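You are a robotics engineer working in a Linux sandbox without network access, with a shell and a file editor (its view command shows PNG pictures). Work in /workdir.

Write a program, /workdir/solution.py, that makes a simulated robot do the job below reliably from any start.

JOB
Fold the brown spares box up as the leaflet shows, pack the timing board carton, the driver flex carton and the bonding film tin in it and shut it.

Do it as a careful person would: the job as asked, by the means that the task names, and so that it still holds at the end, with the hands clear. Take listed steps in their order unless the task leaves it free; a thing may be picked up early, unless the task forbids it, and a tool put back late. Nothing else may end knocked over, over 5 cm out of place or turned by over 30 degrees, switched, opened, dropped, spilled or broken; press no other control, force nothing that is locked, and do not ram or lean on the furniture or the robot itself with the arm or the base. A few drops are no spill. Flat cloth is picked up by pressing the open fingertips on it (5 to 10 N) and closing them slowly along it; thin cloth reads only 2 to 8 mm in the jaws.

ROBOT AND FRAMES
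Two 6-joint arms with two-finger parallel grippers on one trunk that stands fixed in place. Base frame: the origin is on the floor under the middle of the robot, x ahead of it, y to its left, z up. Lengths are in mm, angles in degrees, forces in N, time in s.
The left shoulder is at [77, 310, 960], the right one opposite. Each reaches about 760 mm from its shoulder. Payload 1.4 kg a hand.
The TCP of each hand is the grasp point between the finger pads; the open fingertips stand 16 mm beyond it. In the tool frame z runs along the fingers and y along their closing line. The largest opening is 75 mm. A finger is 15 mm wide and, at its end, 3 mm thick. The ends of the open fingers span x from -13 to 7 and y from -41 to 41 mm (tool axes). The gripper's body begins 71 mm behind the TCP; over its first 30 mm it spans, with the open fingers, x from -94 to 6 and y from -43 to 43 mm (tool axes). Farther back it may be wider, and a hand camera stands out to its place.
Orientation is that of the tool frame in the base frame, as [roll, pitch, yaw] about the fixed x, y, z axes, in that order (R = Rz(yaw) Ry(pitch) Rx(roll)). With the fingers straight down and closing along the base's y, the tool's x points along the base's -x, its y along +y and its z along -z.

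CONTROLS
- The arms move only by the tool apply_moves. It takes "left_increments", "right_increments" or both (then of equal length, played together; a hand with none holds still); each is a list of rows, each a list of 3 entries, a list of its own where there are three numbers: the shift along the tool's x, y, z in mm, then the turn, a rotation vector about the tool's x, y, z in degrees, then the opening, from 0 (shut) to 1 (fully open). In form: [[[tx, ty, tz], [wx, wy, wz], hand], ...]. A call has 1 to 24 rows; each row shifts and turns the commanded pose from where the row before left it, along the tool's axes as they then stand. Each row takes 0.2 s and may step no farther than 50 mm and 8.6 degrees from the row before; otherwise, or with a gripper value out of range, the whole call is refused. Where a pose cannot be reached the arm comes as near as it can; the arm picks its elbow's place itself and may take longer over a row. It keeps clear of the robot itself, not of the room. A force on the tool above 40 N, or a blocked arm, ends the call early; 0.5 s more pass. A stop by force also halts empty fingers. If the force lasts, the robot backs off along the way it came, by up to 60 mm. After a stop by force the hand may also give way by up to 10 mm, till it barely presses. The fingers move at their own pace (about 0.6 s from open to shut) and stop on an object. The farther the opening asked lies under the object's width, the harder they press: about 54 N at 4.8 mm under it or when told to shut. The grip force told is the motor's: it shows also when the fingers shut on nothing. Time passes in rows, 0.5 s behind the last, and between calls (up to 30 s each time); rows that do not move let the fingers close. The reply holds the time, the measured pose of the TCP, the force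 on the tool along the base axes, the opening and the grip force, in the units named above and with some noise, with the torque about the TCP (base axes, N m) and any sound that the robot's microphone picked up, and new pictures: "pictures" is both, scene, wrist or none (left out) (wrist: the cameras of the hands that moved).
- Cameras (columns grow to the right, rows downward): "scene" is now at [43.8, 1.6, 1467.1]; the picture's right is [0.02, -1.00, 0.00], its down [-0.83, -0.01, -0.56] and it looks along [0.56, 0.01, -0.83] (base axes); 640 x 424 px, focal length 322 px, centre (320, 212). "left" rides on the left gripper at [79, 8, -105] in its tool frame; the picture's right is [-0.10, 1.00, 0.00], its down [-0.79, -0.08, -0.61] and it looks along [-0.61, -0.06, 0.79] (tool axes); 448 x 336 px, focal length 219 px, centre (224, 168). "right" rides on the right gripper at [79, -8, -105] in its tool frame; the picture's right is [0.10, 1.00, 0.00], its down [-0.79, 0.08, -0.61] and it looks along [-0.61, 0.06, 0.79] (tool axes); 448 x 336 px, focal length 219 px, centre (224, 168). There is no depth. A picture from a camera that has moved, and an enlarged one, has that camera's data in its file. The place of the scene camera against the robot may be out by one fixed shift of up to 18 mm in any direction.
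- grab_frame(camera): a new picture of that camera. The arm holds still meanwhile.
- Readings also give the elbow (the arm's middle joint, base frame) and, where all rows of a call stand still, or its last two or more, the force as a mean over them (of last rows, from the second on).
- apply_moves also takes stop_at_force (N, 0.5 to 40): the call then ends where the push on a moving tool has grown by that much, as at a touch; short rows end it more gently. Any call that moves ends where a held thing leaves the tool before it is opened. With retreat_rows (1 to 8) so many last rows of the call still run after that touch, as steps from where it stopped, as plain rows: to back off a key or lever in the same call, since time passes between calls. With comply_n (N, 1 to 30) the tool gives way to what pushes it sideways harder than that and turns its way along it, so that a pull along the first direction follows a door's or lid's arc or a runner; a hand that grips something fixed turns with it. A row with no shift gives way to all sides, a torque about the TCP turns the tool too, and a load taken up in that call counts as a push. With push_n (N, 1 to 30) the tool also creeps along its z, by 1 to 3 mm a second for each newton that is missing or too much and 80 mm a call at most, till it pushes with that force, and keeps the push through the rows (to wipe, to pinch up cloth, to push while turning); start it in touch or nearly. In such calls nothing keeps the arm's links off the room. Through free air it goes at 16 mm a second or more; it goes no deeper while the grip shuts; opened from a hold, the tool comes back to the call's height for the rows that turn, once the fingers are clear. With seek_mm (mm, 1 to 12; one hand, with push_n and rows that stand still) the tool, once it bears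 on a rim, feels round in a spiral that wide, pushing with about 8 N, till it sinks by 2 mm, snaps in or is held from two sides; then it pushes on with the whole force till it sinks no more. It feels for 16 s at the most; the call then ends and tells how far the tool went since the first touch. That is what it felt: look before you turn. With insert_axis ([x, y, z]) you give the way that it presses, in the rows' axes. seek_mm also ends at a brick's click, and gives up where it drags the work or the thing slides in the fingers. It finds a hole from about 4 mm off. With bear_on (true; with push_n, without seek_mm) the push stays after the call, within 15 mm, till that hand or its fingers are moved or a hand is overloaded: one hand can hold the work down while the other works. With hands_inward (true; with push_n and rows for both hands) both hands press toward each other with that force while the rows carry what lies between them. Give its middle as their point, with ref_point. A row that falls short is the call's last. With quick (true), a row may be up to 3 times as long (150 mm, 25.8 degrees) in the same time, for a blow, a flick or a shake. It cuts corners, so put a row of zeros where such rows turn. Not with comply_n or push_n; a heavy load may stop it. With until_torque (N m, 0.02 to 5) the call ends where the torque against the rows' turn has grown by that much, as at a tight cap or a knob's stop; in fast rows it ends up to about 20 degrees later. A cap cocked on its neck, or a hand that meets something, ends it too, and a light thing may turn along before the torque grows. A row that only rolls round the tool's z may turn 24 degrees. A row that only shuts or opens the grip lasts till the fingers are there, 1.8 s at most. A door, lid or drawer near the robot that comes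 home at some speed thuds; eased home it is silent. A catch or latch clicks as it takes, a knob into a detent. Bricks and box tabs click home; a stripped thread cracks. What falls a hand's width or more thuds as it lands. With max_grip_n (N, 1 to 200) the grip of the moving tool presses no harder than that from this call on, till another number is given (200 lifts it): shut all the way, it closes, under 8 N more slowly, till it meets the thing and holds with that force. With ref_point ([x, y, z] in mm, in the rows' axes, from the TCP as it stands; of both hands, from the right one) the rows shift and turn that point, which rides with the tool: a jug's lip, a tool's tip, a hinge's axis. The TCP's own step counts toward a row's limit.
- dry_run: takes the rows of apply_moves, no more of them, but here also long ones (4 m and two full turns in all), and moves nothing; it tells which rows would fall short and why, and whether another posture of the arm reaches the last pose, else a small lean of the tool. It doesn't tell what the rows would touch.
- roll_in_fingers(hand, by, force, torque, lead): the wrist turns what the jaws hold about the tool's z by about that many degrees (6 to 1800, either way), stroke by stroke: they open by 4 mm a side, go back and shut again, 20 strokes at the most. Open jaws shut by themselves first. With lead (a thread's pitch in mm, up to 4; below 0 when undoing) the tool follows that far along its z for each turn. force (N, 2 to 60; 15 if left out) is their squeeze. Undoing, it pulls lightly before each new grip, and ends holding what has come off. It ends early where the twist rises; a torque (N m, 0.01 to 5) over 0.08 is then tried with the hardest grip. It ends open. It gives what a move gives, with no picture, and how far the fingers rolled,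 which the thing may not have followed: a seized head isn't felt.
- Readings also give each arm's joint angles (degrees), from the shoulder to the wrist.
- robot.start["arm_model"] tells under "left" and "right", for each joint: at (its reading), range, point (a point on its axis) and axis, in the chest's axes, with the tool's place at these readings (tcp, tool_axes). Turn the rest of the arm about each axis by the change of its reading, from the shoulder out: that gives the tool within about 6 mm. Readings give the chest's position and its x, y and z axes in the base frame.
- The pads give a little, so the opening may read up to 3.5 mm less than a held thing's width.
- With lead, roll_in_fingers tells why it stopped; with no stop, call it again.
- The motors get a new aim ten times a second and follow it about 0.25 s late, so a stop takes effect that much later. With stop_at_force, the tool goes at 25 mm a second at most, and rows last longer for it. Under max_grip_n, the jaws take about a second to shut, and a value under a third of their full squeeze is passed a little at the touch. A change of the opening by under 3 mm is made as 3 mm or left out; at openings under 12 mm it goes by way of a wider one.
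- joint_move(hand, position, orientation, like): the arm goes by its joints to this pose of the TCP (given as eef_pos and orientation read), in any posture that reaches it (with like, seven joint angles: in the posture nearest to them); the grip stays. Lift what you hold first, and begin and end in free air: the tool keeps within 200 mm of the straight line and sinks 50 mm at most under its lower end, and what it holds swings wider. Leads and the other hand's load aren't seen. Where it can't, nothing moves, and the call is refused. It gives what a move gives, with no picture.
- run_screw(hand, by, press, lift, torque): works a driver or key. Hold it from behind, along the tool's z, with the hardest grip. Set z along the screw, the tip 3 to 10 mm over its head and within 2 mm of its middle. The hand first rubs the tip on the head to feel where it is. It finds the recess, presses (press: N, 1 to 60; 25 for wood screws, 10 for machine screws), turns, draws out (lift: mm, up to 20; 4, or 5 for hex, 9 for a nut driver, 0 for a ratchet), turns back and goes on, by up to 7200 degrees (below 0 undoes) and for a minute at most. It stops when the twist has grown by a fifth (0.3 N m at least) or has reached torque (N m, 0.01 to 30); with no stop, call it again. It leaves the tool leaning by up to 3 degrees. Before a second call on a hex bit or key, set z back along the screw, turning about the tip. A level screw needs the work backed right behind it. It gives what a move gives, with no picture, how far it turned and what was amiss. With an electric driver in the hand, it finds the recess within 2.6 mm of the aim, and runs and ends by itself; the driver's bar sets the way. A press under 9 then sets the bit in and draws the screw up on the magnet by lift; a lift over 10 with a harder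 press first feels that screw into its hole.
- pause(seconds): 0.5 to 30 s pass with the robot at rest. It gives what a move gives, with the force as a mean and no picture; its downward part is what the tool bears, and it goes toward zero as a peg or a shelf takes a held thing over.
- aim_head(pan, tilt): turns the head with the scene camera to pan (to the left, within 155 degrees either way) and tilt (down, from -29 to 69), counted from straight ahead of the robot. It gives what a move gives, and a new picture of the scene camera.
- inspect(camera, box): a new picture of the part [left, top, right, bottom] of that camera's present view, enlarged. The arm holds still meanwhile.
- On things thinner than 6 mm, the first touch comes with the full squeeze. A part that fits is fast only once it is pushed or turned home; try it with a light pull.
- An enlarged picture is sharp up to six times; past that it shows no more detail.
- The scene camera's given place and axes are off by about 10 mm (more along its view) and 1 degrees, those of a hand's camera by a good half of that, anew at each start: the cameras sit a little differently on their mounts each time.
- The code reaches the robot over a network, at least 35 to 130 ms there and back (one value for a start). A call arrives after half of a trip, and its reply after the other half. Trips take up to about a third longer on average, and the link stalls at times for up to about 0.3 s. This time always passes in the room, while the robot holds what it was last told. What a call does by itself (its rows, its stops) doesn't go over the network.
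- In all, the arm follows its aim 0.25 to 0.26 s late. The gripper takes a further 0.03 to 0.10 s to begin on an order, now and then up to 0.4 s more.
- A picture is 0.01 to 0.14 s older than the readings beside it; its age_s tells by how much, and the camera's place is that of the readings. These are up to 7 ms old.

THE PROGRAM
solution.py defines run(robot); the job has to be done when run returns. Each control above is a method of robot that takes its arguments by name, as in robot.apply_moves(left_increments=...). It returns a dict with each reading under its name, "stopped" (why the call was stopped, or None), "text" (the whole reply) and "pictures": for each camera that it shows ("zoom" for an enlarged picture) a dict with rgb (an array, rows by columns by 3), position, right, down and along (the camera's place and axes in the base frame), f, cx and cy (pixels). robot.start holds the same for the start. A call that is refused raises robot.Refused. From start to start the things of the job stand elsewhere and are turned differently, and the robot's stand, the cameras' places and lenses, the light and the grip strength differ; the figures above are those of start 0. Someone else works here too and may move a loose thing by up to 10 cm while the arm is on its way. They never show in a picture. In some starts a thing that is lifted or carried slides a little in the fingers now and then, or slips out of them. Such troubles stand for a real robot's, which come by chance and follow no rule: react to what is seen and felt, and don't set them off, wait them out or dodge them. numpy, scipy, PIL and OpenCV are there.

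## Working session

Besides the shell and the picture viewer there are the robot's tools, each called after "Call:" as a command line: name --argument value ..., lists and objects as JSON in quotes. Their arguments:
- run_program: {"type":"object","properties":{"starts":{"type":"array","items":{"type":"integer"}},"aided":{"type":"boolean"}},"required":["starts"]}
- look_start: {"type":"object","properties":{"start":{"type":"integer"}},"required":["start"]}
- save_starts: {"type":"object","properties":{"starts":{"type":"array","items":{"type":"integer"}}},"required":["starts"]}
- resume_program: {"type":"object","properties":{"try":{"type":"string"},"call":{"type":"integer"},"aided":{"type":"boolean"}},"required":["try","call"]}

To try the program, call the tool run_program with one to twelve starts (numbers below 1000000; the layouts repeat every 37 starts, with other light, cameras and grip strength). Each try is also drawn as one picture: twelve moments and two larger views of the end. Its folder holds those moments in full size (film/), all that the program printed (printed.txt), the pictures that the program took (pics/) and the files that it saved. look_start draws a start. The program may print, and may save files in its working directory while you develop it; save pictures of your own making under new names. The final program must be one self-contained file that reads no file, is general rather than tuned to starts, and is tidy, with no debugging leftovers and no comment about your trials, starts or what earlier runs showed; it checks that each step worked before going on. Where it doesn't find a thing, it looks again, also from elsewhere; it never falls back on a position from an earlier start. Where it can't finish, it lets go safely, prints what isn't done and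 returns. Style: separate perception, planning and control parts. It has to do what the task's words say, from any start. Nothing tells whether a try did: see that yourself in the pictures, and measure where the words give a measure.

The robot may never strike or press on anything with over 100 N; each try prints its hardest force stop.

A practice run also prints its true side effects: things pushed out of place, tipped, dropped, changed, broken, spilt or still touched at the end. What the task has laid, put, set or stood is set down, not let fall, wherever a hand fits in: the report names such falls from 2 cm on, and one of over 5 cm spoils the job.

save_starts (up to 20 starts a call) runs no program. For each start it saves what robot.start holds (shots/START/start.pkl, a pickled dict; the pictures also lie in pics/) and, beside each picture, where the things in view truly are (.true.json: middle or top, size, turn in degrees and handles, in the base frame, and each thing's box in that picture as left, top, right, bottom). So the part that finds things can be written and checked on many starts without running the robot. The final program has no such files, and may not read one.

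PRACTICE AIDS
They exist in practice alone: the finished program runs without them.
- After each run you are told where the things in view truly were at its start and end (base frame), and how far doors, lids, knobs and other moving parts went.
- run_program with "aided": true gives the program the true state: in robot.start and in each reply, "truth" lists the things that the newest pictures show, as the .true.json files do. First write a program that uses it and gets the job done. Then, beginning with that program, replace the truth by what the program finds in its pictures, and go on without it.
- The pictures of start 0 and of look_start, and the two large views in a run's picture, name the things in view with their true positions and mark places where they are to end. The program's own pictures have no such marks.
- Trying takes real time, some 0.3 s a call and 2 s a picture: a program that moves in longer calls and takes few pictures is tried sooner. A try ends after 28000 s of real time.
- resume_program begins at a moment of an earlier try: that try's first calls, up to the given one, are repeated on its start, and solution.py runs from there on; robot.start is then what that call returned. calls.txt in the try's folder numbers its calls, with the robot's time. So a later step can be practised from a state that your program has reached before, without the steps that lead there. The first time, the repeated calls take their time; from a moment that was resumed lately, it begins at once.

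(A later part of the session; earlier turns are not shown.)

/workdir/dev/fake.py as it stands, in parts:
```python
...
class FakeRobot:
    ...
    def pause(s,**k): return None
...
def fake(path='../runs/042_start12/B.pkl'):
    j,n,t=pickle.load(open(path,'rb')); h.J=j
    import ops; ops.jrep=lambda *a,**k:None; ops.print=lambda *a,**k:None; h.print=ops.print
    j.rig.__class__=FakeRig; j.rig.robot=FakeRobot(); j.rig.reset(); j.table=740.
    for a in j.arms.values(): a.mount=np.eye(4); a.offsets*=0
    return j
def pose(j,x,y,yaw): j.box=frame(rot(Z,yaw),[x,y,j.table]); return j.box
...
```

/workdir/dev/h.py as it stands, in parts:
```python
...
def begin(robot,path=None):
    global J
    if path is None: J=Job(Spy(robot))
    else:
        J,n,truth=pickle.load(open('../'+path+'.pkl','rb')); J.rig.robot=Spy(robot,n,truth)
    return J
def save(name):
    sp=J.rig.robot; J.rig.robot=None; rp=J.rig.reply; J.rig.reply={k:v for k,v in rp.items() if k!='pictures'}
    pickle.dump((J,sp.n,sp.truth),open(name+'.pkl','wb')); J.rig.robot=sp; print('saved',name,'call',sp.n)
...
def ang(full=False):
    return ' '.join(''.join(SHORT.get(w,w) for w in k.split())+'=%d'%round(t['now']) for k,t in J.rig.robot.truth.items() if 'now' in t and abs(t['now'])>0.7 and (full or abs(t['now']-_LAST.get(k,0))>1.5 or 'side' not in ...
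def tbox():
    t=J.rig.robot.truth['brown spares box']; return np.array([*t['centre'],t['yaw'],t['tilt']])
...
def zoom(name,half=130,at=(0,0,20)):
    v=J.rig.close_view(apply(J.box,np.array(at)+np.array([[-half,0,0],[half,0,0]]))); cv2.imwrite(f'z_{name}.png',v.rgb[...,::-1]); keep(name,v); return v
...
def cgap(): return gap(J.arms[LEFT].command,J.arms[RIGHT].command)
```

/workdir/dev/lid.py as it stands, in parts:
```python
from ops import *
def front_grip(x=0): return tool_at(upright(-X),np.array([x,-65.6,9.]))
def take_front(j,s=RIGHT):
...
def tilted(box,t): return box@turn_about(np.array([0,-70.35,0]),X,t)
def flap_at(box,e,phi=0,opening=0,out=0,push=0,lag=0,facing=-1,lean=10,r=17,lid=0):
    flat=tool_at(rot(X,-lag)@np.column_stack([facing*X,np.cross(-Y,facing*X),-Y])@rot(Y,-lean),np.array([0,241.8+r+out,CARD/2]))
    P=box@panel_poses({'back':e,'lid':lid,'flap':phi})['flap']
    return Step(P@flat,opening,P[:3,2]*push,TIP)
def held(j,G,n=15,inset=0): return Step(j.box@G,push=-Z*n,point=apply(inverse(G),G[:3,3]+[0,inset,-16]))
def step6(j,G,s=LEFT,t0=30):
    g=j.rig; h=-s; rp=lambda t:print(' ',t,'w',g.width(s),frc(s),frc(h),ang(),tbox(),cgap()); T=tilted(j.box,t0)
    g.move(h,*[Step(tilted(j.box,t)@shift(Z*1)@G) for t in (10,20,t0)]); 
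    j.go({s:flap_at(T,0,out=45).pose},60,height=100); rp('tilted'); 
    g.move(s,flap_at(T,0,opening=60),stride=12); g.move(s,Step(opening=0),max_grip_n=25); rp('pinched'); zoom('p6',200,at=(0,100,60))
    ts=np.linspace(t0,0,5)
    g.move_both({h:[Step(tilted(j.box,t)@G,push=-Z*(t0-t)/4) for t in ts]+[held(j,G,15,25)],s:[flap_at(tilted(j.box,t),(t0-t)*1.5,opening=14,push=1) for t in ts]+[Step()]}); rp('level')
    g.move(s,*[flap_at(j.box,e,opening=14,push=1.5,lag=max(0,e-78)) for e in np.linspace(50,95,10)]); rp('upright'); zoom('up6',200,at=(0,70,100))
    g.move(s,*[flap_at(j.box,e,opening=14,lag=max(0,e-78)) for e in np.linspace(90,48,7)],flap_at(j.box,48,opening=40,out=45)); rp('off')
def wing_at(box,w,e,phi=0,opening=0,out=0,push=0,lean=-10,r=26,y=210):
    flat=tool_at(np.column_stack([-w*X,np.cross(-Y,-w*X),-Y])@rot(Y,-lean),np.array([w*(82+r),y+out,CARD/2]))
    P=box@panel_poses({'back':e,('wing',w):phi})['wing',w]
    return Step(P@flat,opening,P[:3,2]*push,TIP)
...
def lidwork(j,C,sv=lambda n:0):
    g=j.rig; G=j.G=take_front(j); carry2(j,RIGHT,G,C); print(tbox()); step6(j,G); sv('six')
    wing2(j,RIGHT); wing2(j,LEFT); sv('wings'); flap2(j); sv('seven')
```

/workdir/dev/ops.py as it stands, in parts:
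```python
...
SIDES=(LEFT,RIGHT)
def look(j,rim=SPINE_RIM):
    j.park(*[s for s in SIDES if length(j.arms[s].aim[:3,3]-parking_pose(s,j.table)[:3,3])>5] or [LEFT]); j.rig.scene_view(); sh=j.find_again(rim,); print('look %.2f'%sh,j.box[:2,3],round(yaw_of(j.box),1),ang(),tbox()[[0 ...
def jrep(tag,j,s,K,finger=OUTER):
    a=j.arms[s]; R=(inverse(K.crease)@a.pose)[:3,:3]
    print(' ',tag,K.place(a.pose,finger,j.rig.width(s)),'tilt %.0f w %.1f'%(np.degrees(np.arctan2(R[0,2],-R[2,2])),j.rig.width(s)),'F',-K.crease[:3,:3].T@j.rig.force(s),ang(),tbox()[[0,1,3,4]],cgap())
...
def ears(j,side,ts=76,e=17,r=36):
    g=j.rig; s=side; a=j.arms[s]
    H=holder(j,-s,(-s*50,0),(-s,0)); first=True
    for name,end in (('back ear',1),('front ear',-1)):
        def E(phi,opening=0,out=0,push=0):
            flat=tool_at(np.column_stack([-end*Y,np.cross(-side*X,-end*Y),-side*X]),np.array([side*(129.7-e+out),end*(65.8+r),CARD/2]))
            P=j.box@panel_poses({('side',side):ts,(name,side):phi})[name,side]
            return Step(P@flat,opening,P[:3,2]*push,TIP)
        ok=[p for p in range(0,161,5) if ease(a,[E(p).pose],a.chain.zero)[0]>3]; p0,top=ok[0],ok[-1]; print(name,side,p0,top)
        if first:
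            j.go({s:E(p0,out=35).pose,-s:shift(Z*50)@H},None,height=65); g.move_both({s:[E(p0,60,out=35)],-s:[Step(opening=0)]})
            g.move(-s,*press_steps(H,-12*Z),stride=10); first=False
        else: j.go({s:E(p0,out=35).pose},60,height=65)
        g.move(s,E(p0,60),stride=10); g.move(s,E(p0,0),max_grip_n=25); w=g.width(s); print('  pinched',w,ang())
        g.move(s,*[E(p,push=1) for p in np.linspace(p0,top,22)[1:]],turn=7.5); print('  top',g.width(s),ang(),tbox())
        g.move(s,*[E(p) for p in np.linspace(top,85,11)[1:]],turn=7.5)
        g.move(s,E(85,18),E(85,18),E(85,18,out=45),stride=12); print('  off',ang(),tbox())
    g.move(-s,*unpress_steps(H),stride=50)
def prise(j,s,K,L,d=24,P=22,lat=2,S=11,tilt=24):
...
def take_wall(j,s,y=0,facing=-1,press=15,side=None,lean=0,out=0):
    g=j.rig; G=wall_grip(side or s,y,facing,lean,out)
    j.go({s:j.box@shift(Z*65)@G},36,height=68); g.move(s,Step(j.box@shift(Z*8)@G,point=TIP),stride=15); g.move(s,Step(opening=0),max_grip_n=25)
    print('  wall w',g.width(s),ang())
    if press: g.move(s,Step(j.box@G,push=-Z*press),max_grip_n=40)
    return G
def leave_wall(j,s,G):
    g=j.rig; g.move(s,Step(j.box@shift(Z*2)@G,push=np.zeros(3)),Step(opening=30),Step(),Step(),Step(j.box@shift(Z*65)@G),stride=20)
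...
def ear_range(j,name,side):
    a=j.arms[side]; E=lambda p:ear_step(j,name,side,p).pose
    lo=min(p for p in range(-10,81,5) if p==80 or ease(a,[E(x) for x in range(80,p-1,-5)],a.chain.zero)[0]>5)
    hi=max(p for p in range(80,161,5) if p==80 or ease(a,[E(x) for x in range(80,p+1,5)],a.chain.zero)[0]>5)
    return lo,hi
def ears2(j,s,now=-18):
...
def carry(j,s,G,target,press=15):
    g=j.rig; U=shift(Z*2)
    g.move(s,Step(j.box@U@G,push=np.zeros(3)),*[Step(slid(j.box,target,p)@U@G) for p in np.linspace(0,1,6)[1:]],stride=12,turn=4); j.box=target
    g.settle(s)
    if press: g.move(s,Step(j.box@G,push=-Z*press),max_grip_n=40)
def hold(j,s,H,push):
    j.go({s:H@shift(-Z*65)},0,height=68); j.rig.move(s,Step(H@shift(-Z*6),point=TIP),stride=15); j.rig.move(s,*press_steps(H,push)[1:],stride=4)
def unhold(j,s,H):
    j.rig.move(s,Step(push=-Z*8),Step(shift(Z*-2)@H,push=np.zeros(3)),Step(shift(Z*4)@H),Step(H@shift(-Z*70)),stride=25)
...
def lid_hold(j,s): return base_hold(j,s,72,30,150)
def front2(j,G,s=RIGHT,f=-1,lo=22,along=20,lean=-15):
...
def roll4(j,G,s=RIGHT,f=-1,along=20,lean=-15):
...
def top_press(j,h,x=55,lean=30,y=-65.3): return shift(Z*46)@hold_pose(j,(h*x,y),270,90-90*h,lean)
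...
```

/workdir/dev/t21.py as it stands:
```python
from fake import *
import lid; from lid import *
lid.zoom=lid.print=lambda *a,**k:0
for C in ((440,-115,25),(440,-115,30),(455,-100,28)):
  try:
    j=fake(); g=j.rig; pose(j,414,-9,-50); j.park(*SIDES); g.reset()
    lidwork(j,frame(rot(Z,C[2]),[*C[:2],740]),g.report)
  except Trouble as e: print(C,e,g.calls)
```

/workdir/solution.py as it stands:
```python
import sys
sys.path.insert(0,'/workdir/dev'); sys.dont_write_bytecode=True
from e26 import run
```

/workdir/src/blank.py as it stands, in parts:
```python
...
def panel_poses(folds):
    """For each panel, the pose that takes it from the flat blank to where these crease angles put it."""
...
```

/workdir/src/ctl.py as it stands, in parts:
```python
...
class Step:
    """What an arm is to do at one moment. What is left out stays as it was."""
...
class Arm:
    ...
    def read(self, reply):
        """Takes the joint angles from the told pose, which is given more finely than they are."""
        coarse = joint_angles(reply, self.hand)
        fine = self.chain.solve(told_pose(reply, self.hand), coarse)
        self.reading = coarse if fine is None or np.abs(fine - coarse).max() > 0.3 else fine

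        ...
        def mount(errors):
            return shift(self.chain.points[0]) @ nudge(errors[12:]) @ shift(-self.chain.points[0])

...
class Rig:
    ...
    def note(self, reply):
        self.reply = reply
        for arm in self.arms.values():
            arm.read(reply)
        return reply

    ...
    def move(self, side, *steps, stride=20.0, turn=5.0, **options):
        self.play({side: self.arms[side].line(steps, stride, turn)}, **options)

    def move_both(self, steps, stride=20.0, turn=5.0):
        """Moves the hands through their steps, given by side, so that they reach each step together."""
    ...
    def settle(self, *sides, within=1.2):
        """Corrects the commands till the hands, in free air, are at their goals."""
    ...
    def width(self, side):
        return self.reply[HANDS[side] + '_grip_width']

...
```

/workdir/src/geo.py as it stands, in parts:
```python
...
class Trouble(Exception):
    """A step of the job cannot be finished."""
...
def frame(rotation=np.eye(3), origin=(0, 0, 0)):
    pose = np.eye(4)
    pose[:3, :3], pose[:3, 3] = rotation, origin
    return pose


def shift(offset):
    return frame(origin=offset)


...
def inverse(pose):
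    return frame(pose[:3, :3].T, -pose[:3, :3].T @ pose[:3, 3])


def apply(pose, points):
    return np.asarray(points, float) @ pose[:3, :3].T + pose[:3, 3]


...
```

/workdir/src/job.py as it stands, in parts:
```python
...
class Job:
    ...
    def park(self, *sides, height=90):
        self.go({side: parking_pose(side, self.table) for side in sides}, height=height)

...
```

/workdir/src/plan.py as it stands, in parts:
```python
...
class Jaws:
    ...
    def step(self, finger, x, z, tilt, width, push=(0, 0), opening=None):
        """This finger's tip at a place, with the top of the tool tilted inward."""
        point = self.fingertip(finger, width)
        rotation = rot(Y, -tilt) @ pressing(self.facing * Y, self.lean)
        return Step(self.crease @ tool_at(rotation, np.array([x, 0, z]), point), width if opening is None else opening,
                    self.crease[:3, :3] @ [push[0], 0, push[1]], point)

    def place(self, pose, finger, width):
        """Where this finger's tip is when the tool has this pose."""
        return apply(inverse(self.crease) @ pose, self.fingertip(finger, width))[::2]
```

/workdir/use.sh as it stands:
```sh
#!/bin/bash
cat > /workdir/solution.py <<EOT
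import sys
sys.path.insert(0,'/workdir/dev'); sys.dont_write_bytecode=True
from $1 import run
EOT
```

```bash
cd /workdir; sed -i 's/def front_grip(x=0)/def front_grip(x=-30)/; s/s=LEFT,t0=30/s=LEFT,t0=27/; s/for t in (10,20,t0)/for t in (9,18,t0)/; s/lean=-10,r=26/lean=-5,r=26/; s/W(0,50/W(0,44/g' dev/lid.py; sed -i 's/^for C in.*/for C in ((460,-115,20),(470,-115,25),(470,-140,22),(480,-130,27)):/' dev/t21.py; cd dev; python3 t21.py
```

```text
six elbowl=27:0@9 elbowr=68:0@4 gap=38:(3,1)@9 jointl=8:3@9 jointr=17:3@0 strain=-4:r@8 trunk=99:l@6 t≈32
wings elbowl=73:0@3 gap=141:(3,1)@3 jointl=13:5@6 strain=-1:l@0 trunk=13:l@7 t≈30
seven elbowl=60:0@3 gap=55:(1,1)@3 jointl=7:3@3 strain=-1:l@0 trunk=103:l@3 t≈13
six elbowl=18:0@9 elbowr=54:0@4 gap=38:(3,1)@9 jointl=4:3@9 jointr=17:3@0 strain=-5:r@8 trunk=90:l@6 t≈32
wings elbowl=81:0@3 gap=131:(1,0)@9 jointl=21:5@3 strain=-1:l@0 trunk=11:l@7 t≈30
seven elbowl=58:0@3 gap=55:(1,1)@3 jointl=4:3@3 strain=-1:l@0 trunk=97:l@3 t≈13
(470, -140, 22) the left hand cannot reach [441. -74. 947.] 9
(480, -130, 27) the left hand cannot reach [445. -67. 947.] 9
```

```bash
cd /workdir; sed -i 's/lean=10,r=17,lid=0)/lean=15,r=17,lid=0)/; s/np.array(\[0,241.8+r+out/np.array([-20,241.8+r+out/; s/max(0,e-78)/max(0,e-75)/g' dev/lid.py; sed -i 's/^for C in.*/for C in ((460,-115,20),(465,-100,22),(470,-90,25)):/' dev/t21.py; cd dev; python3 t21.py
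cat > e27.py <<'EOF'
from lid import *
def run(robot):
    j=begin(robot,'056_start12/tray'); look(j,LID_RIM); print([a.mount[:3,3] for a in j.arms.values()])
    lidwork(j,frame(rot(Z,22),[490,-100,j.table]),save); j.park(LEFT,height=200); zoom('end',200,at=(0,100,50)); print(ang(True)); save('lid')
EOF
cd ..; ./use.sh e27
```

```text
six elbowl=54:0@9 elbowr=68:0@4 gap=43:(4,1)@9 jointl=17:3@5 jointr=17:3@0 strain=-4:r@8 trunk=78:l@6 t≈32
wings elbowl=73:0@3 gap=141:(3,1)@3 jointl=13:5@6 strain=-1:l@0 trunk=13:l@7 t≈30
seven elbowl=70:0@3 gap=57:(1,1)@3 jointl=12:3@3 strain=-1:l@0 trunk=74:l@3 t≈13
six elbowl=58:0@9 elbowr=62:0@4 gap=43:(4,1)@9 jointl=17:3@5 jointr=17:3@0 strain=-4:r@8 trunk=76:l@6 t≈32
wings elbowl=77:0@3 gap=141:(3,1)@3 jointl=15:5@6 strain=-1:l@0 trunk=13:l@7 t≈30
seven elbowl=73:0@3 gap=56:(1,1)@3 jointl=14:3@3 strain=-1:l@0 trunk=72:l@3 t≈13
six elbowl=60:0@9 elbowr=53:0@4 gap=42:(4,1)@9 jointl=15:2@5 jointr=17:3@0 strain=-4:r@8 trunk=72:l@6 t≈32
wings elbowl=82:0@3 gap=137:(3,0)@10 jointl=18:5@3 strain=-1:l@0 trunk=11:l@7 t≈30
seven elbowl=75:0@3 gap=56:(1,1)@3 jointl=13:3@3 strain=-1:l@0 trunk=69:l@3 t≈13
```

Call:
resume_program --try "056_start12" --call 232 --aided true

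```text
start 12: the program ran to its end; ended at 542 s after 43 calls; force stops 0; side effects: spares front is still touched; spares inner is still touched; picture: runs/057_start12/film.png
truly, at the start (base frame, mm): brown spares box middle [407.0, 56.0, 741.0], turned -94.0 degrees; timing board carton middle [461.0, 271.0, 749.0], turned -92.0 degrees; brown spares box inside top [408.0, 56.0, 743.0], turned -94.0 degrees; driver flex carton middle [341.0, -255.0, 749.0], turned -70.0 degrees; bonding film tin middle [511.0, -257.0, 749.0], turned -98.0 degrees; brown spares box front wall middle [315.0, 63.0, 741.0], turned to -0.0 degrees (shut 90.0, open 0.0); brown spares box wall top middle [289.0, 65.0, 741.0], turned to -0.0 degrees (shut 90.0, open 0.0); brown spares box inner wall middle [264.0, 66.0, 741.0], turned to 0.0 degrees (shut 90.0, open 0.0); brown spares box left front ear middle [321.0, 172.0, 741.0], turned to -0.0 degrees (shut 90.0, open 0.0); brown spares box left side middle [415.0, 165.0, 741.0], turned to 0.0 degrees (shut 90.0, open 0.0); brown spares box right front ear middle [304.0, -46.0, 741.0], turned to -0.0 degrees (shut 90.0, open 0.0); brown spares box right side middle [398.0, -53.0, 741.0], turned to 0.0 degrees (shut 90.0, open 0.0); brown spares box back wall middle [498.0, 49.0, 741.0], turned to -0.0 degrees (shut 90.0, open 0.0); brown spares box left back ear middle [506.0, 158.0, 741.0], turned to 0.0 degrees (shut 90.0, open 0.0); brown spares box right back ear middle [489.0, -60.0, 741.0], turned to 0.0 degrees (shut 90.0, open 0.0); brown spares box lid middle [584.0, 43.0, 741.0], turned to 0.0 degrees (shut 90.0, open 0.0)
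truly, at the end (base frame, mm): brown spares box middle [479.0, -103.0, 741.0], turned 23.0 degrees; timing board carton middle [461.0, 271.0, 749.0], turned -92.0 degrees; brown spares box inside top [478.0, -102.0, 743.0], turned 23.0 degrees; driver flex carton middle [341.0, -255.0, 749.0], turned -70.0 degrees; bonding film tin middle [511.0, -257.0, 749.0], turned -98.0 degrees; brown spares box left front ear middle [450.0, -186.0, 764.0], turned to 89.9 degrees (shut 90.0, open 0.0); brown spares box front wall middle [505.0, -167.0, 764.0], turned to 90.5 degrees (shut 90.0, open 0.0); brown spares box inner wall middle [503.0, -161.0, 764.0], turned to 92.7 degrees (shut 90.0, open 0.0); brown spares box wall top middle [504.0, -163.0, 787.0], turned to 88.0 degrees (shut 90.0, open 0.0); brown spares box left side middle [399.0, -137.0, 764.0], turned to 89.1 degrees (shut 90.0, open 0.0); brown spares box right side middle [559.0, -70.0, 764.0], turned to 89.1 degrees (shut 90.0, open 0.0); brown spares box left back ear middle [393.0, -60.0, 764.0], turned to 73.6 degrees (shut 90.0, open 0.0); brown spares box back wall middle [443.0, -19.0, 741.0], turned to -0.0 degrees (shut 90.0, open 0.0); brown spares box right back ear middle [508.0, -12.0, 764.0], turned to 73.7 degrees (shut 90.0, open 0.0); brown spares box lid middle [412.0, 58.0, 764.0], turned to 20.6 degrees (shut 90.0, open 0.0); brown spares box left lid wing middle [319.0, 22.0, 765.0], turned to 0.7 degrees (shut 90.0, open 0.0)
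truly, parts that move: brown spares box front wall turns from 90 (shut) to 0 (open) degrees: -0 at the start, -0 to 90.5 on the way, 90.5 at the end; brown spares box wall top turns from 90 (shut) to 0 (open) degrees: -0 at the start, -0 to 88 on the way, 88 at the end; brown spares box inner wall turns from 90 (shut) to 0 (open) degrees: 0 at the start, 0 to 111.2 on the way, 92.7 at the end; brown spares box left front ear turns from 90 (shut) to 0 (open) degrees: -0 at the start, -0 to 89.9 on the way, 89.9 at the end; brown spares box left side turns from 90 (shut) to 0 (open) degrees: 0 at the start, 0 to 91.8 on the way, 89.1 at the end; brown spares box right front ear turns from 90 (shut) to 0 (open) degrees: -0 at the start, -0 to -0 on the way, -0 at the end; brown spares box right side turns from 90 (shut) to 0 (open) degrees: 0 at the start, 0 to 89.1 on the way, 89.1 at the end; brown spares box back wall turns from 90 (shut) to 0 (open) degrees: -0 at the start, -0.9 to 12.5 on the way, -0 at the end
look 0.73 [452.9  -6.4] -51.2 f=89 top=88 inner=91 Lfear=90 Lside=91 Rfear=90 Rside=89 Lbear=74 Rbear=74 [439. -10. -50.   0.]
[array([24.1, 14.2,  3.8]), array([31.1,  0.7,  3.3])]
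  front w 8.7
[480. -99. 747.  23.   1.]
  tilted w 59.7 [-1.1  0.4  0.4] [ 2.1 -1.2 -0.9] f=90 top=88 inner=93 [ 485. -111.  775.   22.   26.] (339, (4, 3))
  pinched w 2.7 [ 0.4 -1.7 -0.6] [ 1.7 -0.6 -0.1] f=90 top=88 inner=93 [ 485. -111.  775.   22.   26.] (295, (4, 3))
  level w 13.8 [ 0.6 -1.9  1.7] [  0.4   0.  -14.5] f=90 top=88 inner=93 Lside=89 b=12 lid=30 lidflap=1 [ 479. -103.  743.   23.    1.] (216, (4, 2))
  upright w 13.5 [ 2.2 -3.9  0.9] [ -2.7   0.1 -13.7] f=90 top=88 inner=93 b=-1 lid=21 lidflap=1 [ 479. -103.  742.   23.    0.] (43, (4, 1))
  off w 40.5 [ 0.9 -0.1  0.8] [ -1.8  -0.  -13.2] f=90 top=88 inner=93 lid=21 lidflap=1 [ 479. -103.  742.   23.    0.] (229, (4, 1))
saved six call 249
  pinched w 0.0 [ 0.7 -0.3 -0.9] f=90 top=88 inner=93 lid=21 lidflap=1 [ 479. -103.  742.   23.    0.] (178, (4, 1))
  top w 0.0 [-0.1  0.7  1.4] f=90 top=88 inner=93 lid=21 lidflap=1 [ 479. -103.  741.   23.    0.] (160, (4, 1))
  off w 18.0 [ 0.1 -0.   1. ] f=90 top=88 inner=93 lid=21 lidflap=1 [ 479. -103.  741.   23.    0.] (210, (4, 1))
  pinched w 0.3 [-0.5 -1.  -0.1] f=90 top=88 inner=93 lid=21 lidflap=1 [ 479. -103.  741.   23.    0.] (190, (4, 2))
  top w 0.3 [ 1.2  0.5 -1.5] f=90 top=88 inner=93 lid=21 lidflap=1 [ 479. -103.  741.   23.    0.] (172, (4, 2))
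  off w 18.3 [-0.5  0.4  0.8] f=90 top=88 inner=93 lid=21 lidflap=1 [ 479. -103.  741.   23.    0.] (195, (3, 0))
saved wings call 266
  pinched w 0.0 [ 0.2 -1.3  0.1] f=90 top=88 inner=93 lid=21 lidflap=1 [ 479. -103.  741.   23.    0.] (202, (4, 2))
  top w 0.0 [ 0.7 -3.8 -0.2] f=90 top=88 inner=93 lid=21 lidflap=1 [ 479. -103.  741.   23.    0.] (53, (1, 1))
  off w 20.1 [-1.1  1.6  0.4] f=90 top=88 inner=93 lid=21 lidflap=1 [ 479. -103.  741.   23.    0.] (127, (1, 0))
saved seven call 273
f=90 top=88 inner=93 Lfear=90 Lside=89 Rfear=90 Rside=89 Lbear=74 Rbear=74 lid=21 lidflap=1
saved lid call 275
```

```bash
cd /workdir
python3 - <<'EOF'
s=open('dev/lid.py').read()
i=s.index('def step6'); k=s.index('def wing_at')
s=s[:i]+'''def lid_at(box,b,lam=0,opening=0,out=0,push=0):
    st=flap_at(box,b,0,opening,out-39,lid=lam); P=box@panel_poses({'back':b})['back']
    st.push=P[:3,2]*push; st.point=apply(inverse(st.pose)@P,[0,113.8,CARD/2]); return st
def step6(j,G,s=LEFT,t0=27,F=5):
    g=j.rig; h=-s; rp=lambda t:print(' ',t,'w',g.width(s),frc(s),frc(h),ang(),tbox(),cgap()); T=tilted(j.box,t0)
    def H(t,b,f):
        B=tilted(j.box,t); inset=(f*(45+138*cos(b))+25*f)/20
        return Step(B@G,push=-Z*4*min(f,5),point=apply(inverse(G),G[:3,3]+[0,inset*5/max(f,5),-16]))
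    g.move(h,*[Step(tilted(j.box,t)@shift(Z*1)@G) for t in (9,18,t0)],max_grip_n=60)
    j.go({s:lid_at(T,0,out=80).pose},60,height=100); rp('tilted')
    g.move(s,lid_at(T,0,opening=60),stride=15); g.move(s,Step(opening=0),max_grip_n=40); rp('pinched')
    if not 1<g.width(s)<5: raise Trouble('missed')
    seq=[(t0,0,0),(t0-3,5,2),(t0-6,10,4),(t0-9,15,F),(12,24,F),(6,33,F),(0,42,F)]
    g.move_both({h:[H(*q) for q in seq],s:[lid_at(tilted(j.box,t),b,push=f) for t,b,f in seq]}); rp('level')
    seq=[(b,F+max(0,b-75)/8) for b in np.linspace(48,90,8)]
    g.move_both({h:[H(0,b,f) for b,f in seq],s:[lid_at(j.box,b,-max(0,b-80)/2,push=f) for b,f in seq]}); rp('upright'); zoom('up6',200,at=(0,70,100))
    g.note(g.robot.pause(seconds=5)); rp('held')
    g.move(s,*[lid_at(j.box,b,push=(b-50)/10) for b in np.linspace(80,50,5)]); rp('back')
    g.move(s,lid_at(j.box,50,opening=30),Step(),lid_at(j.box,50,opening=40,out=85)); rp('off')
'''+s[k:]
s=s.replace("rp('pinched')\n    g.move(s,*[W","rp('pinched')\n    if not 1<g.width(s)<5: raise Trouble('missed')\n    g.move(s,*[W").replace("e=48","e=50")
open('dev/lid.py','w').write(s)
EOF
sed -i 's/^for C in.*/for C in ((465,-100,22),):/; s/^lid.zoom=/FakeRig.width=lambda s,x:2.7\nlid.zoom=/' dev/t21.py; cd dev; python3 t21.py
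```

```text
six elbowl=55:0@9 elbowr=62:0@4 gap=6:(4,1)@9 jointl=17:3@5 jointr=17:3@0 strain=-13:l@9 trunk=71:l@6 t≈33
wings elbowl=73:0@3 gap=131:(3,0)@10 jointl=15:5@6 strain=-1:l@0 trunk=19:l@7 t≈30
seven elbowl=72:0@5 gap=55:(1,1)@3 jointl=14:3@3 strain=-1:l@0 trunk=78:l@3 t≈13
```

```bash
cd /workdir; sed -i 's/F+max(0,b-75)\/8/F+max(0,b-75)\/30/; s/-max(0,b-80)\/2/-max(0,b-78)\/2/' dev/lid.py; cd dev; python3 t21.py | head -1
```

```text
six elbowl=58:0@9 elbowr=62:0@4 gap=22:(4,1)@9 jointl=17:3@5 jointr=17:3@0 strain=-11:r@8 trunk=71:l@6 t≈33
```

Call:
resume_program --try "056_start12" --call 232 --aided true

```text
start 12: the program crashed; ended at 479 s after 24 calls; force stops 0; side effects: spares front is still touched; spares inner is still touched; picture: runs/058_start12/film.png
truly, at the start (base frame, mm): brown spares box middle [407.0, 56.0, 741.0], turned -94.0 degrees; timing board carton middle [461.0, 271.0, 749.0], turned -92.0 degrees; brown spares box inside top [408.0, 56.0, 743.0], turned -94.0 degrees; driver flex carton middle [341.0, -255.0, 749.0], turned -70.0 degrees; bonding film tin middle [511.0, -257.0, 749.0], turned -98.0 degrees; brown spares box front wall middle [315.0, 63.0, 741.0], turned to -0.0 degrees (shut 90.0, open 0.0); brown spares box wall top middle [289.0, 65.0, 741.0], turned to -0.0 degrees (shut 90.0, open 0.0); brown spares box inner wall middle [264.0, 66.0, 741.0], turned to 0.0 degrees (shut 90.0, open 0.0); brown spares box left front ear middle [321.0, 172.0, 741.0], turned to -0.0 degrees (shut 90.0, open 0.0); brown spares box left side middle [415.0, 165.0, 741.0], turned to 0.0 degrees (shut 90.0, open 0.0); brown spares box right front ear middle [304.0, -46.0, 741.0], turned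 to -0.0 degrees (shut 90.0, open 0.0); brown spares box right side middle [398.0, -53.0, 741.0], turned to 0.0 degrees (shut 90.0, open 0.0); brown spares box back wall middle [498.0, 49.0, 741.0], turned to -0.0 degrees (shut 90.0, open 0.0); brown spares box left back ear middle [506.0, 158.0, 741.0], turned to 0.0 degrees (shut 90.0, open 0.0); brown spares box right back ear middle [489.0, -60.0, 741.0], turned to 0.0 degrees (shut 90.0, open 0.0); brown spares box lid middle [584.0, 43.0, 741.0], turned to 0.0 degrees (shut 90.0, open 0.0)
truly, at the end (base frame, mm): brown spares box middle [480.0, -108.0, 741.0], turned 22.0 degrees; timing board carton middle [461.0, 271.0, 749.0], turned -92.0 degrees; brown spares box inside top [479.0, -106.0, 743.0], turned 22.0 degrees; driver flex carton middle [341.0, -255.0, 749.0], turned -70.0 degrees; bonding film tin middle [511.0, -257.0, 749.0], turned -98.0 degrees; brown spares box left front ear middle [451.0, -191.0, 764.0], turned to 89.9 degrees (shut 90.0, open 0.0); brown spares box inner wall middle [504.0, -165.0, 765.0], turned to 93.2 degrees (shut 90.0, open 0.0); brown spares box front wall middle [506.0, -171.0, 764.0], turned to 90.5 degrees (shut 90.0, open 0.0); brown spares box wall top middle [505.0, -168.0, 787.0], turned to 87.5 degrees (shut 90.0, open 0.0); brown spares box right lid wing middle [508.0, 83.0, 789.0], turned to 0.4 degrees (shut 90.0, open 0.0); brown spares box left side middle [400.0, -141.0, 764.0], turned to 89.1 degrees (shut 90.0, open 0.0); brown spares box lid flap middle [394.0, 102.0, 839.0], turned to -0.3 degrees (shut 90.0, open 0.0); brown spares box lid middle [418.0, 43.0, 787.0], turned to 34.3 degrees (shut 90.0, open 0.0); brown spares box right side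 middle [560.0, -75.0, 764.0], turned to 89.1 degrees (shut 90.0, open 0.0); brown spares box left back ear middle [394.0, -64.0, 764.0], turned to 73.6 degrees (shut 90.0, open 0.0); brown spares box right back ear middle [510.0, -16.0, 764.0], turned to 73.8 degrees (shut 90.0, open 0.0)
truly, parts that move: brown spares box front wall turns from 90 (shut) to 0 (open) degrees: -0 at the start, -0 to 90.6 on the way, 90.5 at the end; brown spares box wall top turns from 90 (shut) to 0 (open) degrees: -0 at the start, -0 to 88.8 on the way, 87.5 at the end; brown spares box inner wall turns from 90 (shut) to 0 (open) degrees: 0 at the start, 0 to 93.3 on the way, 93.2 at the end; brown spares box left front ear turns from 90 (shut) to 0 (open) degrees: -0 at the start, -0 to 89.9 on the way, 89.9 at the end; brown spares box left side turns from 90 (shut) to 0 (open) degrees: 0 at the start, 0 to 90.8 on the way, 89.1 at the end; brown spares box right front ear turns from 90 (shut) to 0 (open) degrees: -0 at the start, -0 to -0 on the way, -0 at the end; brown spares box right side turns from 90 (shut) to 0 (open) degrees: 0 at the start, 0 to 89.1 on the way, 89.1 at the end; brown spares box back wall turns from 90 (shut) to 0 (open) degrees: -0 at the start, -0.8 to 20.2 on the way, 5.4 at the end
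look 0.76 [452.9  -6.4] -51.2 f=89 top=88 inner=91 Lfear=90 Lside=91 Rfear=90 Rside=89 Lbear=74 Rbear=74 [439. -10. -50.   0.]
[array([24.1, 14.2,  3.8]), array([31.1,  0.7,  3.3])]
  front w 8.7
[479. -99. 742.  23.   1.]
  tilted w 59.7 [-1.4 -0.2  1.1] [ 1.6 -0.2 -0.4] f=90 top=88 inner=91 b=-1 [ 482. -110.  772.   22.   26.] (335, (4, 3))
  pinched w 2.4 [-0.2 -1.6 -1.7] [ 1.4 -0.3  0.3] f=90 top=88 inner=91 b=1 lid=-1 [ 482. -110.  773.   22.   27.] (258, (4, 3))
  level w 2.7 [ 1.4 -5.5  4.2] [ -0.7   1.2 -16.4] f=90 top=89 inner=91 Lside=89 b=13 lid=28 [ 479. -104.  745.   22.    3.] (153, (4, 1))
  upright w 2.7 [  2.4 -11.1   6. ] [ -0.2   3.7 -16.2] f=91 top=89 inner=91 b=16 Lbear=76 Rbear=76 lid=73 lidflap=-1 [ 480. -106.  746.   22.    4.] (22, (4, 1))
  held w 2.7 [ 1.7 -9.2  4.1] [ -0.1   2.1 -16.2] f=90 top=88 inner=93 b=20 Lbear=79 lid=69 lidflap=-1 [ 480. -108.  745.   22.    3.] (22, (4, 1))
  back w 2.4 [-1.   3.5  2.6] [  0.5   1.5 -17.3] f=90 top=88 inner=93 b=18 lid=32 lidflap=-1 [ 480. -108.  744.   22.    2.] (174, (4, 2))
  off w 38.4 [0.2 1.  1.1] [  1.    0.1 -17.9] f=90 top=87 inner=93 b=5 Lbear=74 Rbear=74 lid=34 [ 480. -108.  741.   22.    0.] (221, (4, 1))
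saved six call 253
  pinched w 0.0 [ 1.2 -1.  -0.1] f=90 top=88 inner=93 b=5 lid=34 [ 480. -108.  741.   22.    0.] (172, (4, 1))
Traceback (most recent call last):
  File "/workdir/dev/e27.py", line 4, in run
    lidwork(j,frame(rot(Z,22),[490,-100,j.table]),save); j.park(LEFT,height=200); zoom('end',200,at=(0,100,50)); print(ang(True)); save('lid')
    ~~~~~~~^^^^^^^^^^^^^^^^^^^^^^^^^^^^^^^^^^^^^^^^^^^^
  File "/workdir/dev/lid.py", line 56, in lidwork
    wing2(j,RIGHT); wing2(j,LEFT); sv('wings'); flap2(j); sv('seven')
    ~~~~~^^^^^^^^^
  File "/workdir/dev/lid.py", line 43, in wing2
    if not 1<g.width(s)<5: raise Trouble('missed')
                           ^^^^^^^^^^^^^^^^^^^^^^^
geo.Trouble: missed
```

```bash
cd /workdir; grep -h "ear \|top\|pinched" runs/051_start12/printed.txt | cut -c1-150 | head -14; cat > dev/t22.py <<'EOF'
from fake import *
from ops import *
j=fake()
for x,y,yaw in ((370,0,-90),(370,40,-90),(370,0,-80),(370,0,-70),(390,0,-100),(400,0,-110)):
    pose(j,x,y,yaw); print(x,y,yaw,[(n,ear_range(j,n,RIGHT)) for n in ('back ear','front ear')])
EOF
cd dev; python3 t22.py
```

```text
back ear 1 -10 145
  pinched 2.4 Rside=93 Rbear=-10
  top 2.4 Rbear=145 [378.  -4. 742. -89.   0.]
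front ear 1 25 160
  pinched 2.4 Rfear=26 Rside=92
  top 2.4 f=1 Rfear=160 b=-4 lid=3 [377.  -6. 743. -89.   1.]
back ear -1 -10 145
  pinched 2.4 f=1 Lside=92 Lbear=-11 Llidwing=1
  top 2.4 f=1 Lbear=145 Llidwing=1 [376.  -7. 742. -89.   0.]
front ear -1 25 160
  pinched 2.4 Lfear=26 Lside=92 Llidwing=1
  top 2.4 Lfear=161 b=-3 lid=2 Llidwing=1 [376.  -4. 743. -90.   1.]
  down [83.9 20.5] tilt -23 w 0.0 F [-6.7 -1.4  0.8] f=7 top=6 inner=5 Llidwing=1 [437. -16. -52.   0.] (112, (5, 4))
370 0 -90 [('back ear', (-10, 145)), ('front ear', (20, 160))]
370 40 -90 [('back ear', (-10, 150)), ('front ear', (20, 160))]
370 0 -80 [('back ear', (-10, 135)), ('front ear', (35, 160))]
370 0 -70 [('back ear', (-10, 125)), ('front ear', (50, 160))]
390 0 -100 [('back ear', (-10, 155)), ('front ear', (10, 160))]
400 0 -110 [('back ear', (-10, 160)), ('front ear', (0, 160))]
```

```bash
cd /workdir; cat dev/e23.py; cat runs/051_start12/printed.txt | cut -c1-130 | grep -n "saved\|look\|wall"
```

```text
from ops import *
import re
def run(robot):
    j=begin(robot,'048_start12/set'); g=j.rig; rng=np.random.default_rng(1); out=[]; R=j.arms[RIGHT]
    j.go({RIGHT:frame(upright(-X),[330,-120,1000])})
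    for w in (75,0,40):
        g.move(RIGHT,Step(opening=w),Step(),Step(),Step()); g.synchronise(RIGHT); n=0
        while n<(170 if w!=40 else 60):
            T=lean_pose(np.array([rng.uniform(170,300),rng.uniform(-160,-20),930]),rot(Z,rng.uniform(110,350))@X,rot(Z,rng.uniform(0,360))@X,rng.uniform(0,35))
            poses=[shift([0,0,-z])@T for z in np.linspace(0,189,22)]
            c=R.chain.pose(R.command); q=R.command; ok=True
            for p in [between(c,T,k/6) for k in range(1,7)]+poses:
                q=R.chain.solve(p,q)
                if q is None or np.minimum(q-R.chain.low,R.chain.high-q).min()<3: ok=False; break
            if not ok: continue
            allp=[c]+poses; tw=[twist_of(inverse(a)@b) for a,b in zip(allp,allp[1:])]
            r=g.robot.robot.dry_run(right_increments=[[t[:3].tolist(),t[3:].tolist(),w/75] for t in tw])
            out.append((w,poses,r['text'])); n+=1
    pickle.dump(out,open('probe.pkl','wb'))
    for k in (0,1,2): print(out[k][2][:300])
1:  wall w 2.4 Lfear=-13 Lside=90 Rfear=-12 Rside=87 Lbear=-13 Rbear=-12
2:look 0.82 [392.1  -1.3] -90.2 Lside=88 [378.  -4. -89.   0.]
19:look 0.65 [390.  -1.] -90.7 Llidwing=1 [376.  -4. -90.   0.]
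20:saved ears call 188
21:  wall w 2.4 Llidwing=1
22:saved B call 196
28:saved front call 203
39:saved tray call 217
```

```bash
cd /workdir; cat dev/e22.py; head -12 runs/051_start12/calls.txt | cut -c1-60 | tail -2
```

```text
from ops import *
def run(robot):
    j=begin(robot,'048_start12/set'); g=j.rig
    G=take_wall(j,LEFT,10,-1,0); carry(j,LEFT,G,frame(rot(Z,-90),[392,0,j.table]),0); leave_wall(j,LEFT,G); look(j)
    for s in (RIGHT,LEFT):
        H=lid_hold(j,-s); hold(j,-s,H,-12*Z); ears2(j,s,-13); unhold(j,-s,H); j.park(*SIDES)
    look(j); zoom('ears'); save('ears')
    G=take_wall(j,LEFT,10,-1,0); carry(j,LEFT,G,frame(rot(Z,-55),[445,-20,j.table]),0); j.G=G; save('B')
    F=front2(j,G); j.F=F; save('front'); roll2(j,F); s=RIGHT
    g.move(s,F.step(0,-3,14,0,40),F.step(0,-3,14,0,40),F.step(0,-3,70,0,40)); j.park(RIGHT); zoom('tray'); print(ang(True)); save('tray')
11 14.7 s grab_frame
12 17.1 s apply_moves
```

```bash
cd /workdir
python3 - <<'EOF'
s=open('dev/ops.py').read()
s=s.replace("print('  top',g.width(s),ang(),tbox())\n        g.move(s,*[E(p) for p in np.linspace(top,85,11)[1:]],turn=7.5)\n        g.move(s,E(85,18),E(85,18),E(85,18,out=45),stride=12); print('  off',ang(),tbox())\ndef carry","print('  top',ang())\n        if top<158: g.note(g.robot.pause(seconds=12))\n        g.move(s,*[E(p) for p in np.linspace(top,85,11)[1:]],turn=7.5)\n        g.move(s,E(85,18),E(85,18),E(85,18,out=45),stride=12); print('  off',ang())\ndef carry")
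s=s.replace("[E(x) for x in range(80,p+1,5)],a.chain.zero)[0]>5)","[E(x) for x in range(80,p+1,5)],a.chain.zero)[0]>2)")
s+='''
def latch(j,G,F,s=RIGHT):
    g=j.rig; h=-s; R=lambda t:jrep(t,j,s,F,INNER)
    g.move(s,F.step(0,-6,24,0,0,(-2,0)),stride=5,max_grip_n=40); g.move(s,Step()); R('40')
    g.move(s,F.step(0,-5,22,0,0,(0,-5)),max_grip_n=12); leave_wall(j,h,G)
    x,z=F.place(j.arms[s].pose,0,0); H=top_press(j,h,62,22,y=-69-x)
    g.move(h,Step(H@shift(-Z*25),0),stride=15); g.move(h,Step(H@shift(-Z*8),point=TIP)); g.settle(h)
    g.move(h,Step(shift(-Z*2)@H),Step(push=22*(H[:3,2]-Z)/2),stride=3); R('pressed')
    g.move(s,F.step(0,x,22,0,0),F.step(0,x,22,0,16),Step()); R('opened')
    unhold(j,h,H); g.move(s,F.step(0,x,22,0,30),F.step(0,x,70,0,30))
'''
open('dev/ops.py','w').write(s)
EOF
cat > dev/e28.py <<'EOF'
from lid import *
import ops
def run(robot):
    j=begin(robot,'048_start12/set'); g=j.rig; jr=ops.jrep; ops.jrep=lambda t,*a:jr(t,*a) if t in ('r 90','r down2','40','pressed','opened') else None
    G=take_wall(j,LEFT,10,-1,0); carry(j,LEFT,G,frame(rot(Z,-90),[392,0,j.table]),0); leave_wall(j,LEFT,G); look(j)
    for s in (RIGHT,LEFT):
        H=lid_hold(j,-s); hold(j,-s,H,-12*Z); ears2(j,s,-13); unhold(j,-s,H); j.park(*SIDES)
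    look(j); save('ears')
    G=take_wall(j,LEFT,10,-1,0); carry(j,LEFT,G,frame(rot(Z,-55),[445,-20,j.table]),0); j.G=G
    front2(j,G); F=roll4(j,G); latch(j,G,F); look(j,LID_RIM); save('tray')
    try: lidwork(j,frame(rot(Z,22),[490,-100,j.table]),save)
    except Trouble as e: print(e)
    j.park(LEFT,height=200); zoom('end',200,at=(0,100,50)); print(ang(True)); save('lid')
EOF
./use.sh e28
```

```text
(no output)
```

Call:
resume_program --try "048_start12" --call 134 --aided true

```text
start 12: the program ran to its end; ended at 492 s after 112 calls; force stops 0; side effects: none; picture: runs/059_start12/film.png
truly, at the start (base frame, mm): brown spares box middle [407.0, 56.0, 741.0], turned -94.0 degrees; timing board carton middle [461.0, 271.0, 749.0], turned -92.0 degrees; brown spares box inside top [408.0, 56.0, 743.0], turned -94.0 degrees; driver flex carton middle [341.0, -255.0, 749.0], turned -70.0 degrees; bonding film tin middle [511.0, -257.0, 749.0], turned -98.0 degrees; brown spares box front wall middle [315.0, 63.0, 741.0], turned to -0.0 degrees (shut 90.0, open 0.0); brown spares box wall top middle [289.0, 65.0, 741.0], turned to -0.0 degrees (shut 90.0, open 0.0); brown spares box inner wall middle [264.0, 66.0, 741.0], turned to 0.0 degrees (shut 90.0, open 0.0); brown spares box left front ear middle [321.0, 172.0, 741.0], turned to -0.0 degrees (shut 90.0, open 0.0); brown spares box left side middle [415.0, 165.0, 741.0], turned to 0.0 degrees (shut 90.0, open 0.0); brown spares box right front ear middle [304.0, -46.0, 741.0], turned to -0.0 degrees (shut 90.0, open 0.0); brown spares box right side middle [398.0, -53.0, 741.0], turned to 0.0 degrees (shut 90.0, open 0.0); brown spares box back wall middle [498.0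, 49.0, 741.0], turned to -0.0 degrees (shut 90.0, open 0.0); brown spares box left back ear middle [506.0, 158.0, 741.0], turned to 0.0 degrees (shut 90.0, open 0.0); brown spares box right back ear middle [489.0, -60.0, 741.0], turned to 0.0 degrees (shut 90.0, open 0.0); brown spares box lid middle [584.0, 43.0, 741.0], turned to 0.0 degrees (shut 90.0, open 0.0)
truly, at the end (base frame, mm): brown spares box middle [271.0, -384.0, 749.0], turned -9.0 degrees; timing board carton middle [461.0, 271.0, 749.0], turned -92.0 degrees; brown spares box inside top [271.0, -383.0, 750.0], turned -9.0 degrees; bonding film tin middle [511.0, -257.0, 749.0], turned -98.0 degrees; brown spares box right lid wing middle [394.0, -221.0, 770.0], turned to 0.6 degrees (shut 90.0, open 0.0); brown spares box lid flap middle [309.0, -127.0, 764.0], turned to 0.5 degrees (shut 90.0, open 0.0); brown spares box lid middle [297.0, -208.0, 759.0], turned to -0.1 degrees (shut 90.0, open 0.0); brown spares box right back ear middle [339.0, -328.0, 782.0], turned to 84.9 degrees (shut 90.0, open 0.0); brown spares box back wall middle [284.0, -294.0, 754.0], turned to 0.0 degrees (shut 90.0, open 0.0); brown spares box right side middle [354.0, -399.0, 780.0], turned to 87.7 degrees (shut 90.0, open 0.0); brown spares box left lid wing middle [200.0, -191.0, 749.0], turned to 0.4 degrees (shut 90.0, open 0.0); brown spares box left back ear middle [217.0, -309.0, 769.0], turned to 85.0 degrees (shut 90.0, open 0.0); brown spares box left side middle [183.0, -372.0, 762.0], turned to 88.2 degrees (shut 90.0, open 0.0); brown spares box inner wall middle [253.0, -465.0, 797.0], turned to 50.9 degrees (shut 90.0, open 0.0); spares box leaflet middle [852.0, 15.0, 873.0], turned -93.0 degrees
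truly, parts that move: brown spares box front wall turns from 90 (shut) to 0 (open) degrees: -0 at the start, -0 to 90.6 on the way, 81.3 at the end; brown spares box wall top turns from 90 (shut) to 0 (open) degrees: -0 at the start, -0.1 to 82.2 on the way, 60.3 at the end; brown spares box inner wall turns from 90 (shut) to 0 (open) degrees: 0 at the start, 0 to 87.8 on the way, 50.9 at the end; brown spares box left front ear turns from 90 (shut) to 0 (open) degrees: -0 at the start, -13 to 160.4 on the way, 88.9 at the end; brown spares box left side turns from 90 (shut) to 0 (open) degrees: 0 at the start, 0 to 92.6 on the way, 88.2 at the end; brown spares box right front ear turns from 90 (shut) to 0 (open) degrees: -0 at the start, -11.8 to 160.1 on the way, 85.2 at the end; brown spares box right side turns from 90 (shut) to 0 (open) degrees: 0 at the start, 0 to 93.1 on the way, 87.7 at the end; brown spares box back wall turns from 90 (shut) to 0 (open) degrees: -0 at the start, -3.9 to 2.1 on the way, 0 at the end
  wall w 2.4 Lfear=-13 Lside=90 Rfear=-12 Rside=87 Lbear=-13 Rbear=-12
look 0.83 [393.9  -2.1] -89.8 Lside=88 [380.  -5. -89.   0.]
back ear 1 -10 145
  pinched 2.4 Rside=93 Rbear=-10
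  top Rbear=145
  off Rside=88 Rbear=85
front ear 1 25 160
  pinched 2.1 Rfear=26 Rside=92
  top f=1 Rfear=160 b=-4 lid=3
  off f=1 Rfear=83 Rside=88 b=-1
back ear -1 -10 150
  pinched 2.4 Lside=92 Lbear=-10
  top Lbear=150
  off Lside=88 Lbear=85
front ear -1 20 160
  pinched 2.4 Lfear=21 Lside=92
  top f=1 Lfear=160 b=-3 lid=2
  off Lfear=84 Lside=89
look 0.67 [392.9  -1.7] -89.8  [379.  -5. -89.   0.]
saved ears call 190
  wall w 2.4 
[-97.9  14.6  16.1]
[-97.9  15.8   9.5]
  follow [448.4  -5.4] -51.4 [435.  -4. 741. -49.   0.]
  r 90 [-48.5  46.9] tilt -19 w 54.0 F [ 2.7 -0.1 -2.2] f=90 top=68 inner=27 Lfear=90 Lside=92 Rfear=94 [435.  -5. -49.   0.] (75, (1, 5))
  r down2 [-28.4  25.6] tilt -9 w 28.2 F [-2.4  0.8 -3.6] f=87 top=80 inner=63 Rfear=89 [434.  -6. -49.   0.] (53, (1, 5))
  40 [-16.5  22.9] tilt -1 w 14.7 F [-4.7  0.2 -1.8] f=90 top=79 inner=87 [434.  -6. -49.   0.] (32, (1, 5))
  pressed [-16.9  22.8] tilt -1 w 15.0 F [ 0.  -2.8 -9.5] f=89 top=80 inner=86 Lside=90 [434.  -6. -49.   0.] (32, (1, 5))
  opened [-16.4  19.7] tilt 0 w 18.0 F [-1.8  0.2  0. ] f=89 top=81 inner=86 [434.  -6. -49.   0.] (18, (1, 5))
look 0.00 [448.4  -5.4] -51.4 f=81 top=60 inner=67 b=2 lid=2 [ 260. -408.   -2.   36.]
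saved tray call 232
  front w 0.0
[ 271. -384.  749.   -9.    7.]
  tilted w 60.0 [-1.4  0.2 -0.3] [ 1.6 -1.1 -0.2] f=81 top=60 inner=51 Lside=88 Rfear=85 [ 271. -384.  749.   -9.    7.] (335, (4, 3))
  pinched w 0.0 [ 0.9 -0.9 -0.5] [ 1.2 -0.4 -1.1] f=81 top=60 inner=51 [ 271. -384.  749.   -9.    7.] (258, (4, 3))
missed
f=81 top=60 inner=51 Lfear=89 Lside=88 Rfear=85 Rside=88 Lbear=85 Rbear=85
saved lid call 246
```

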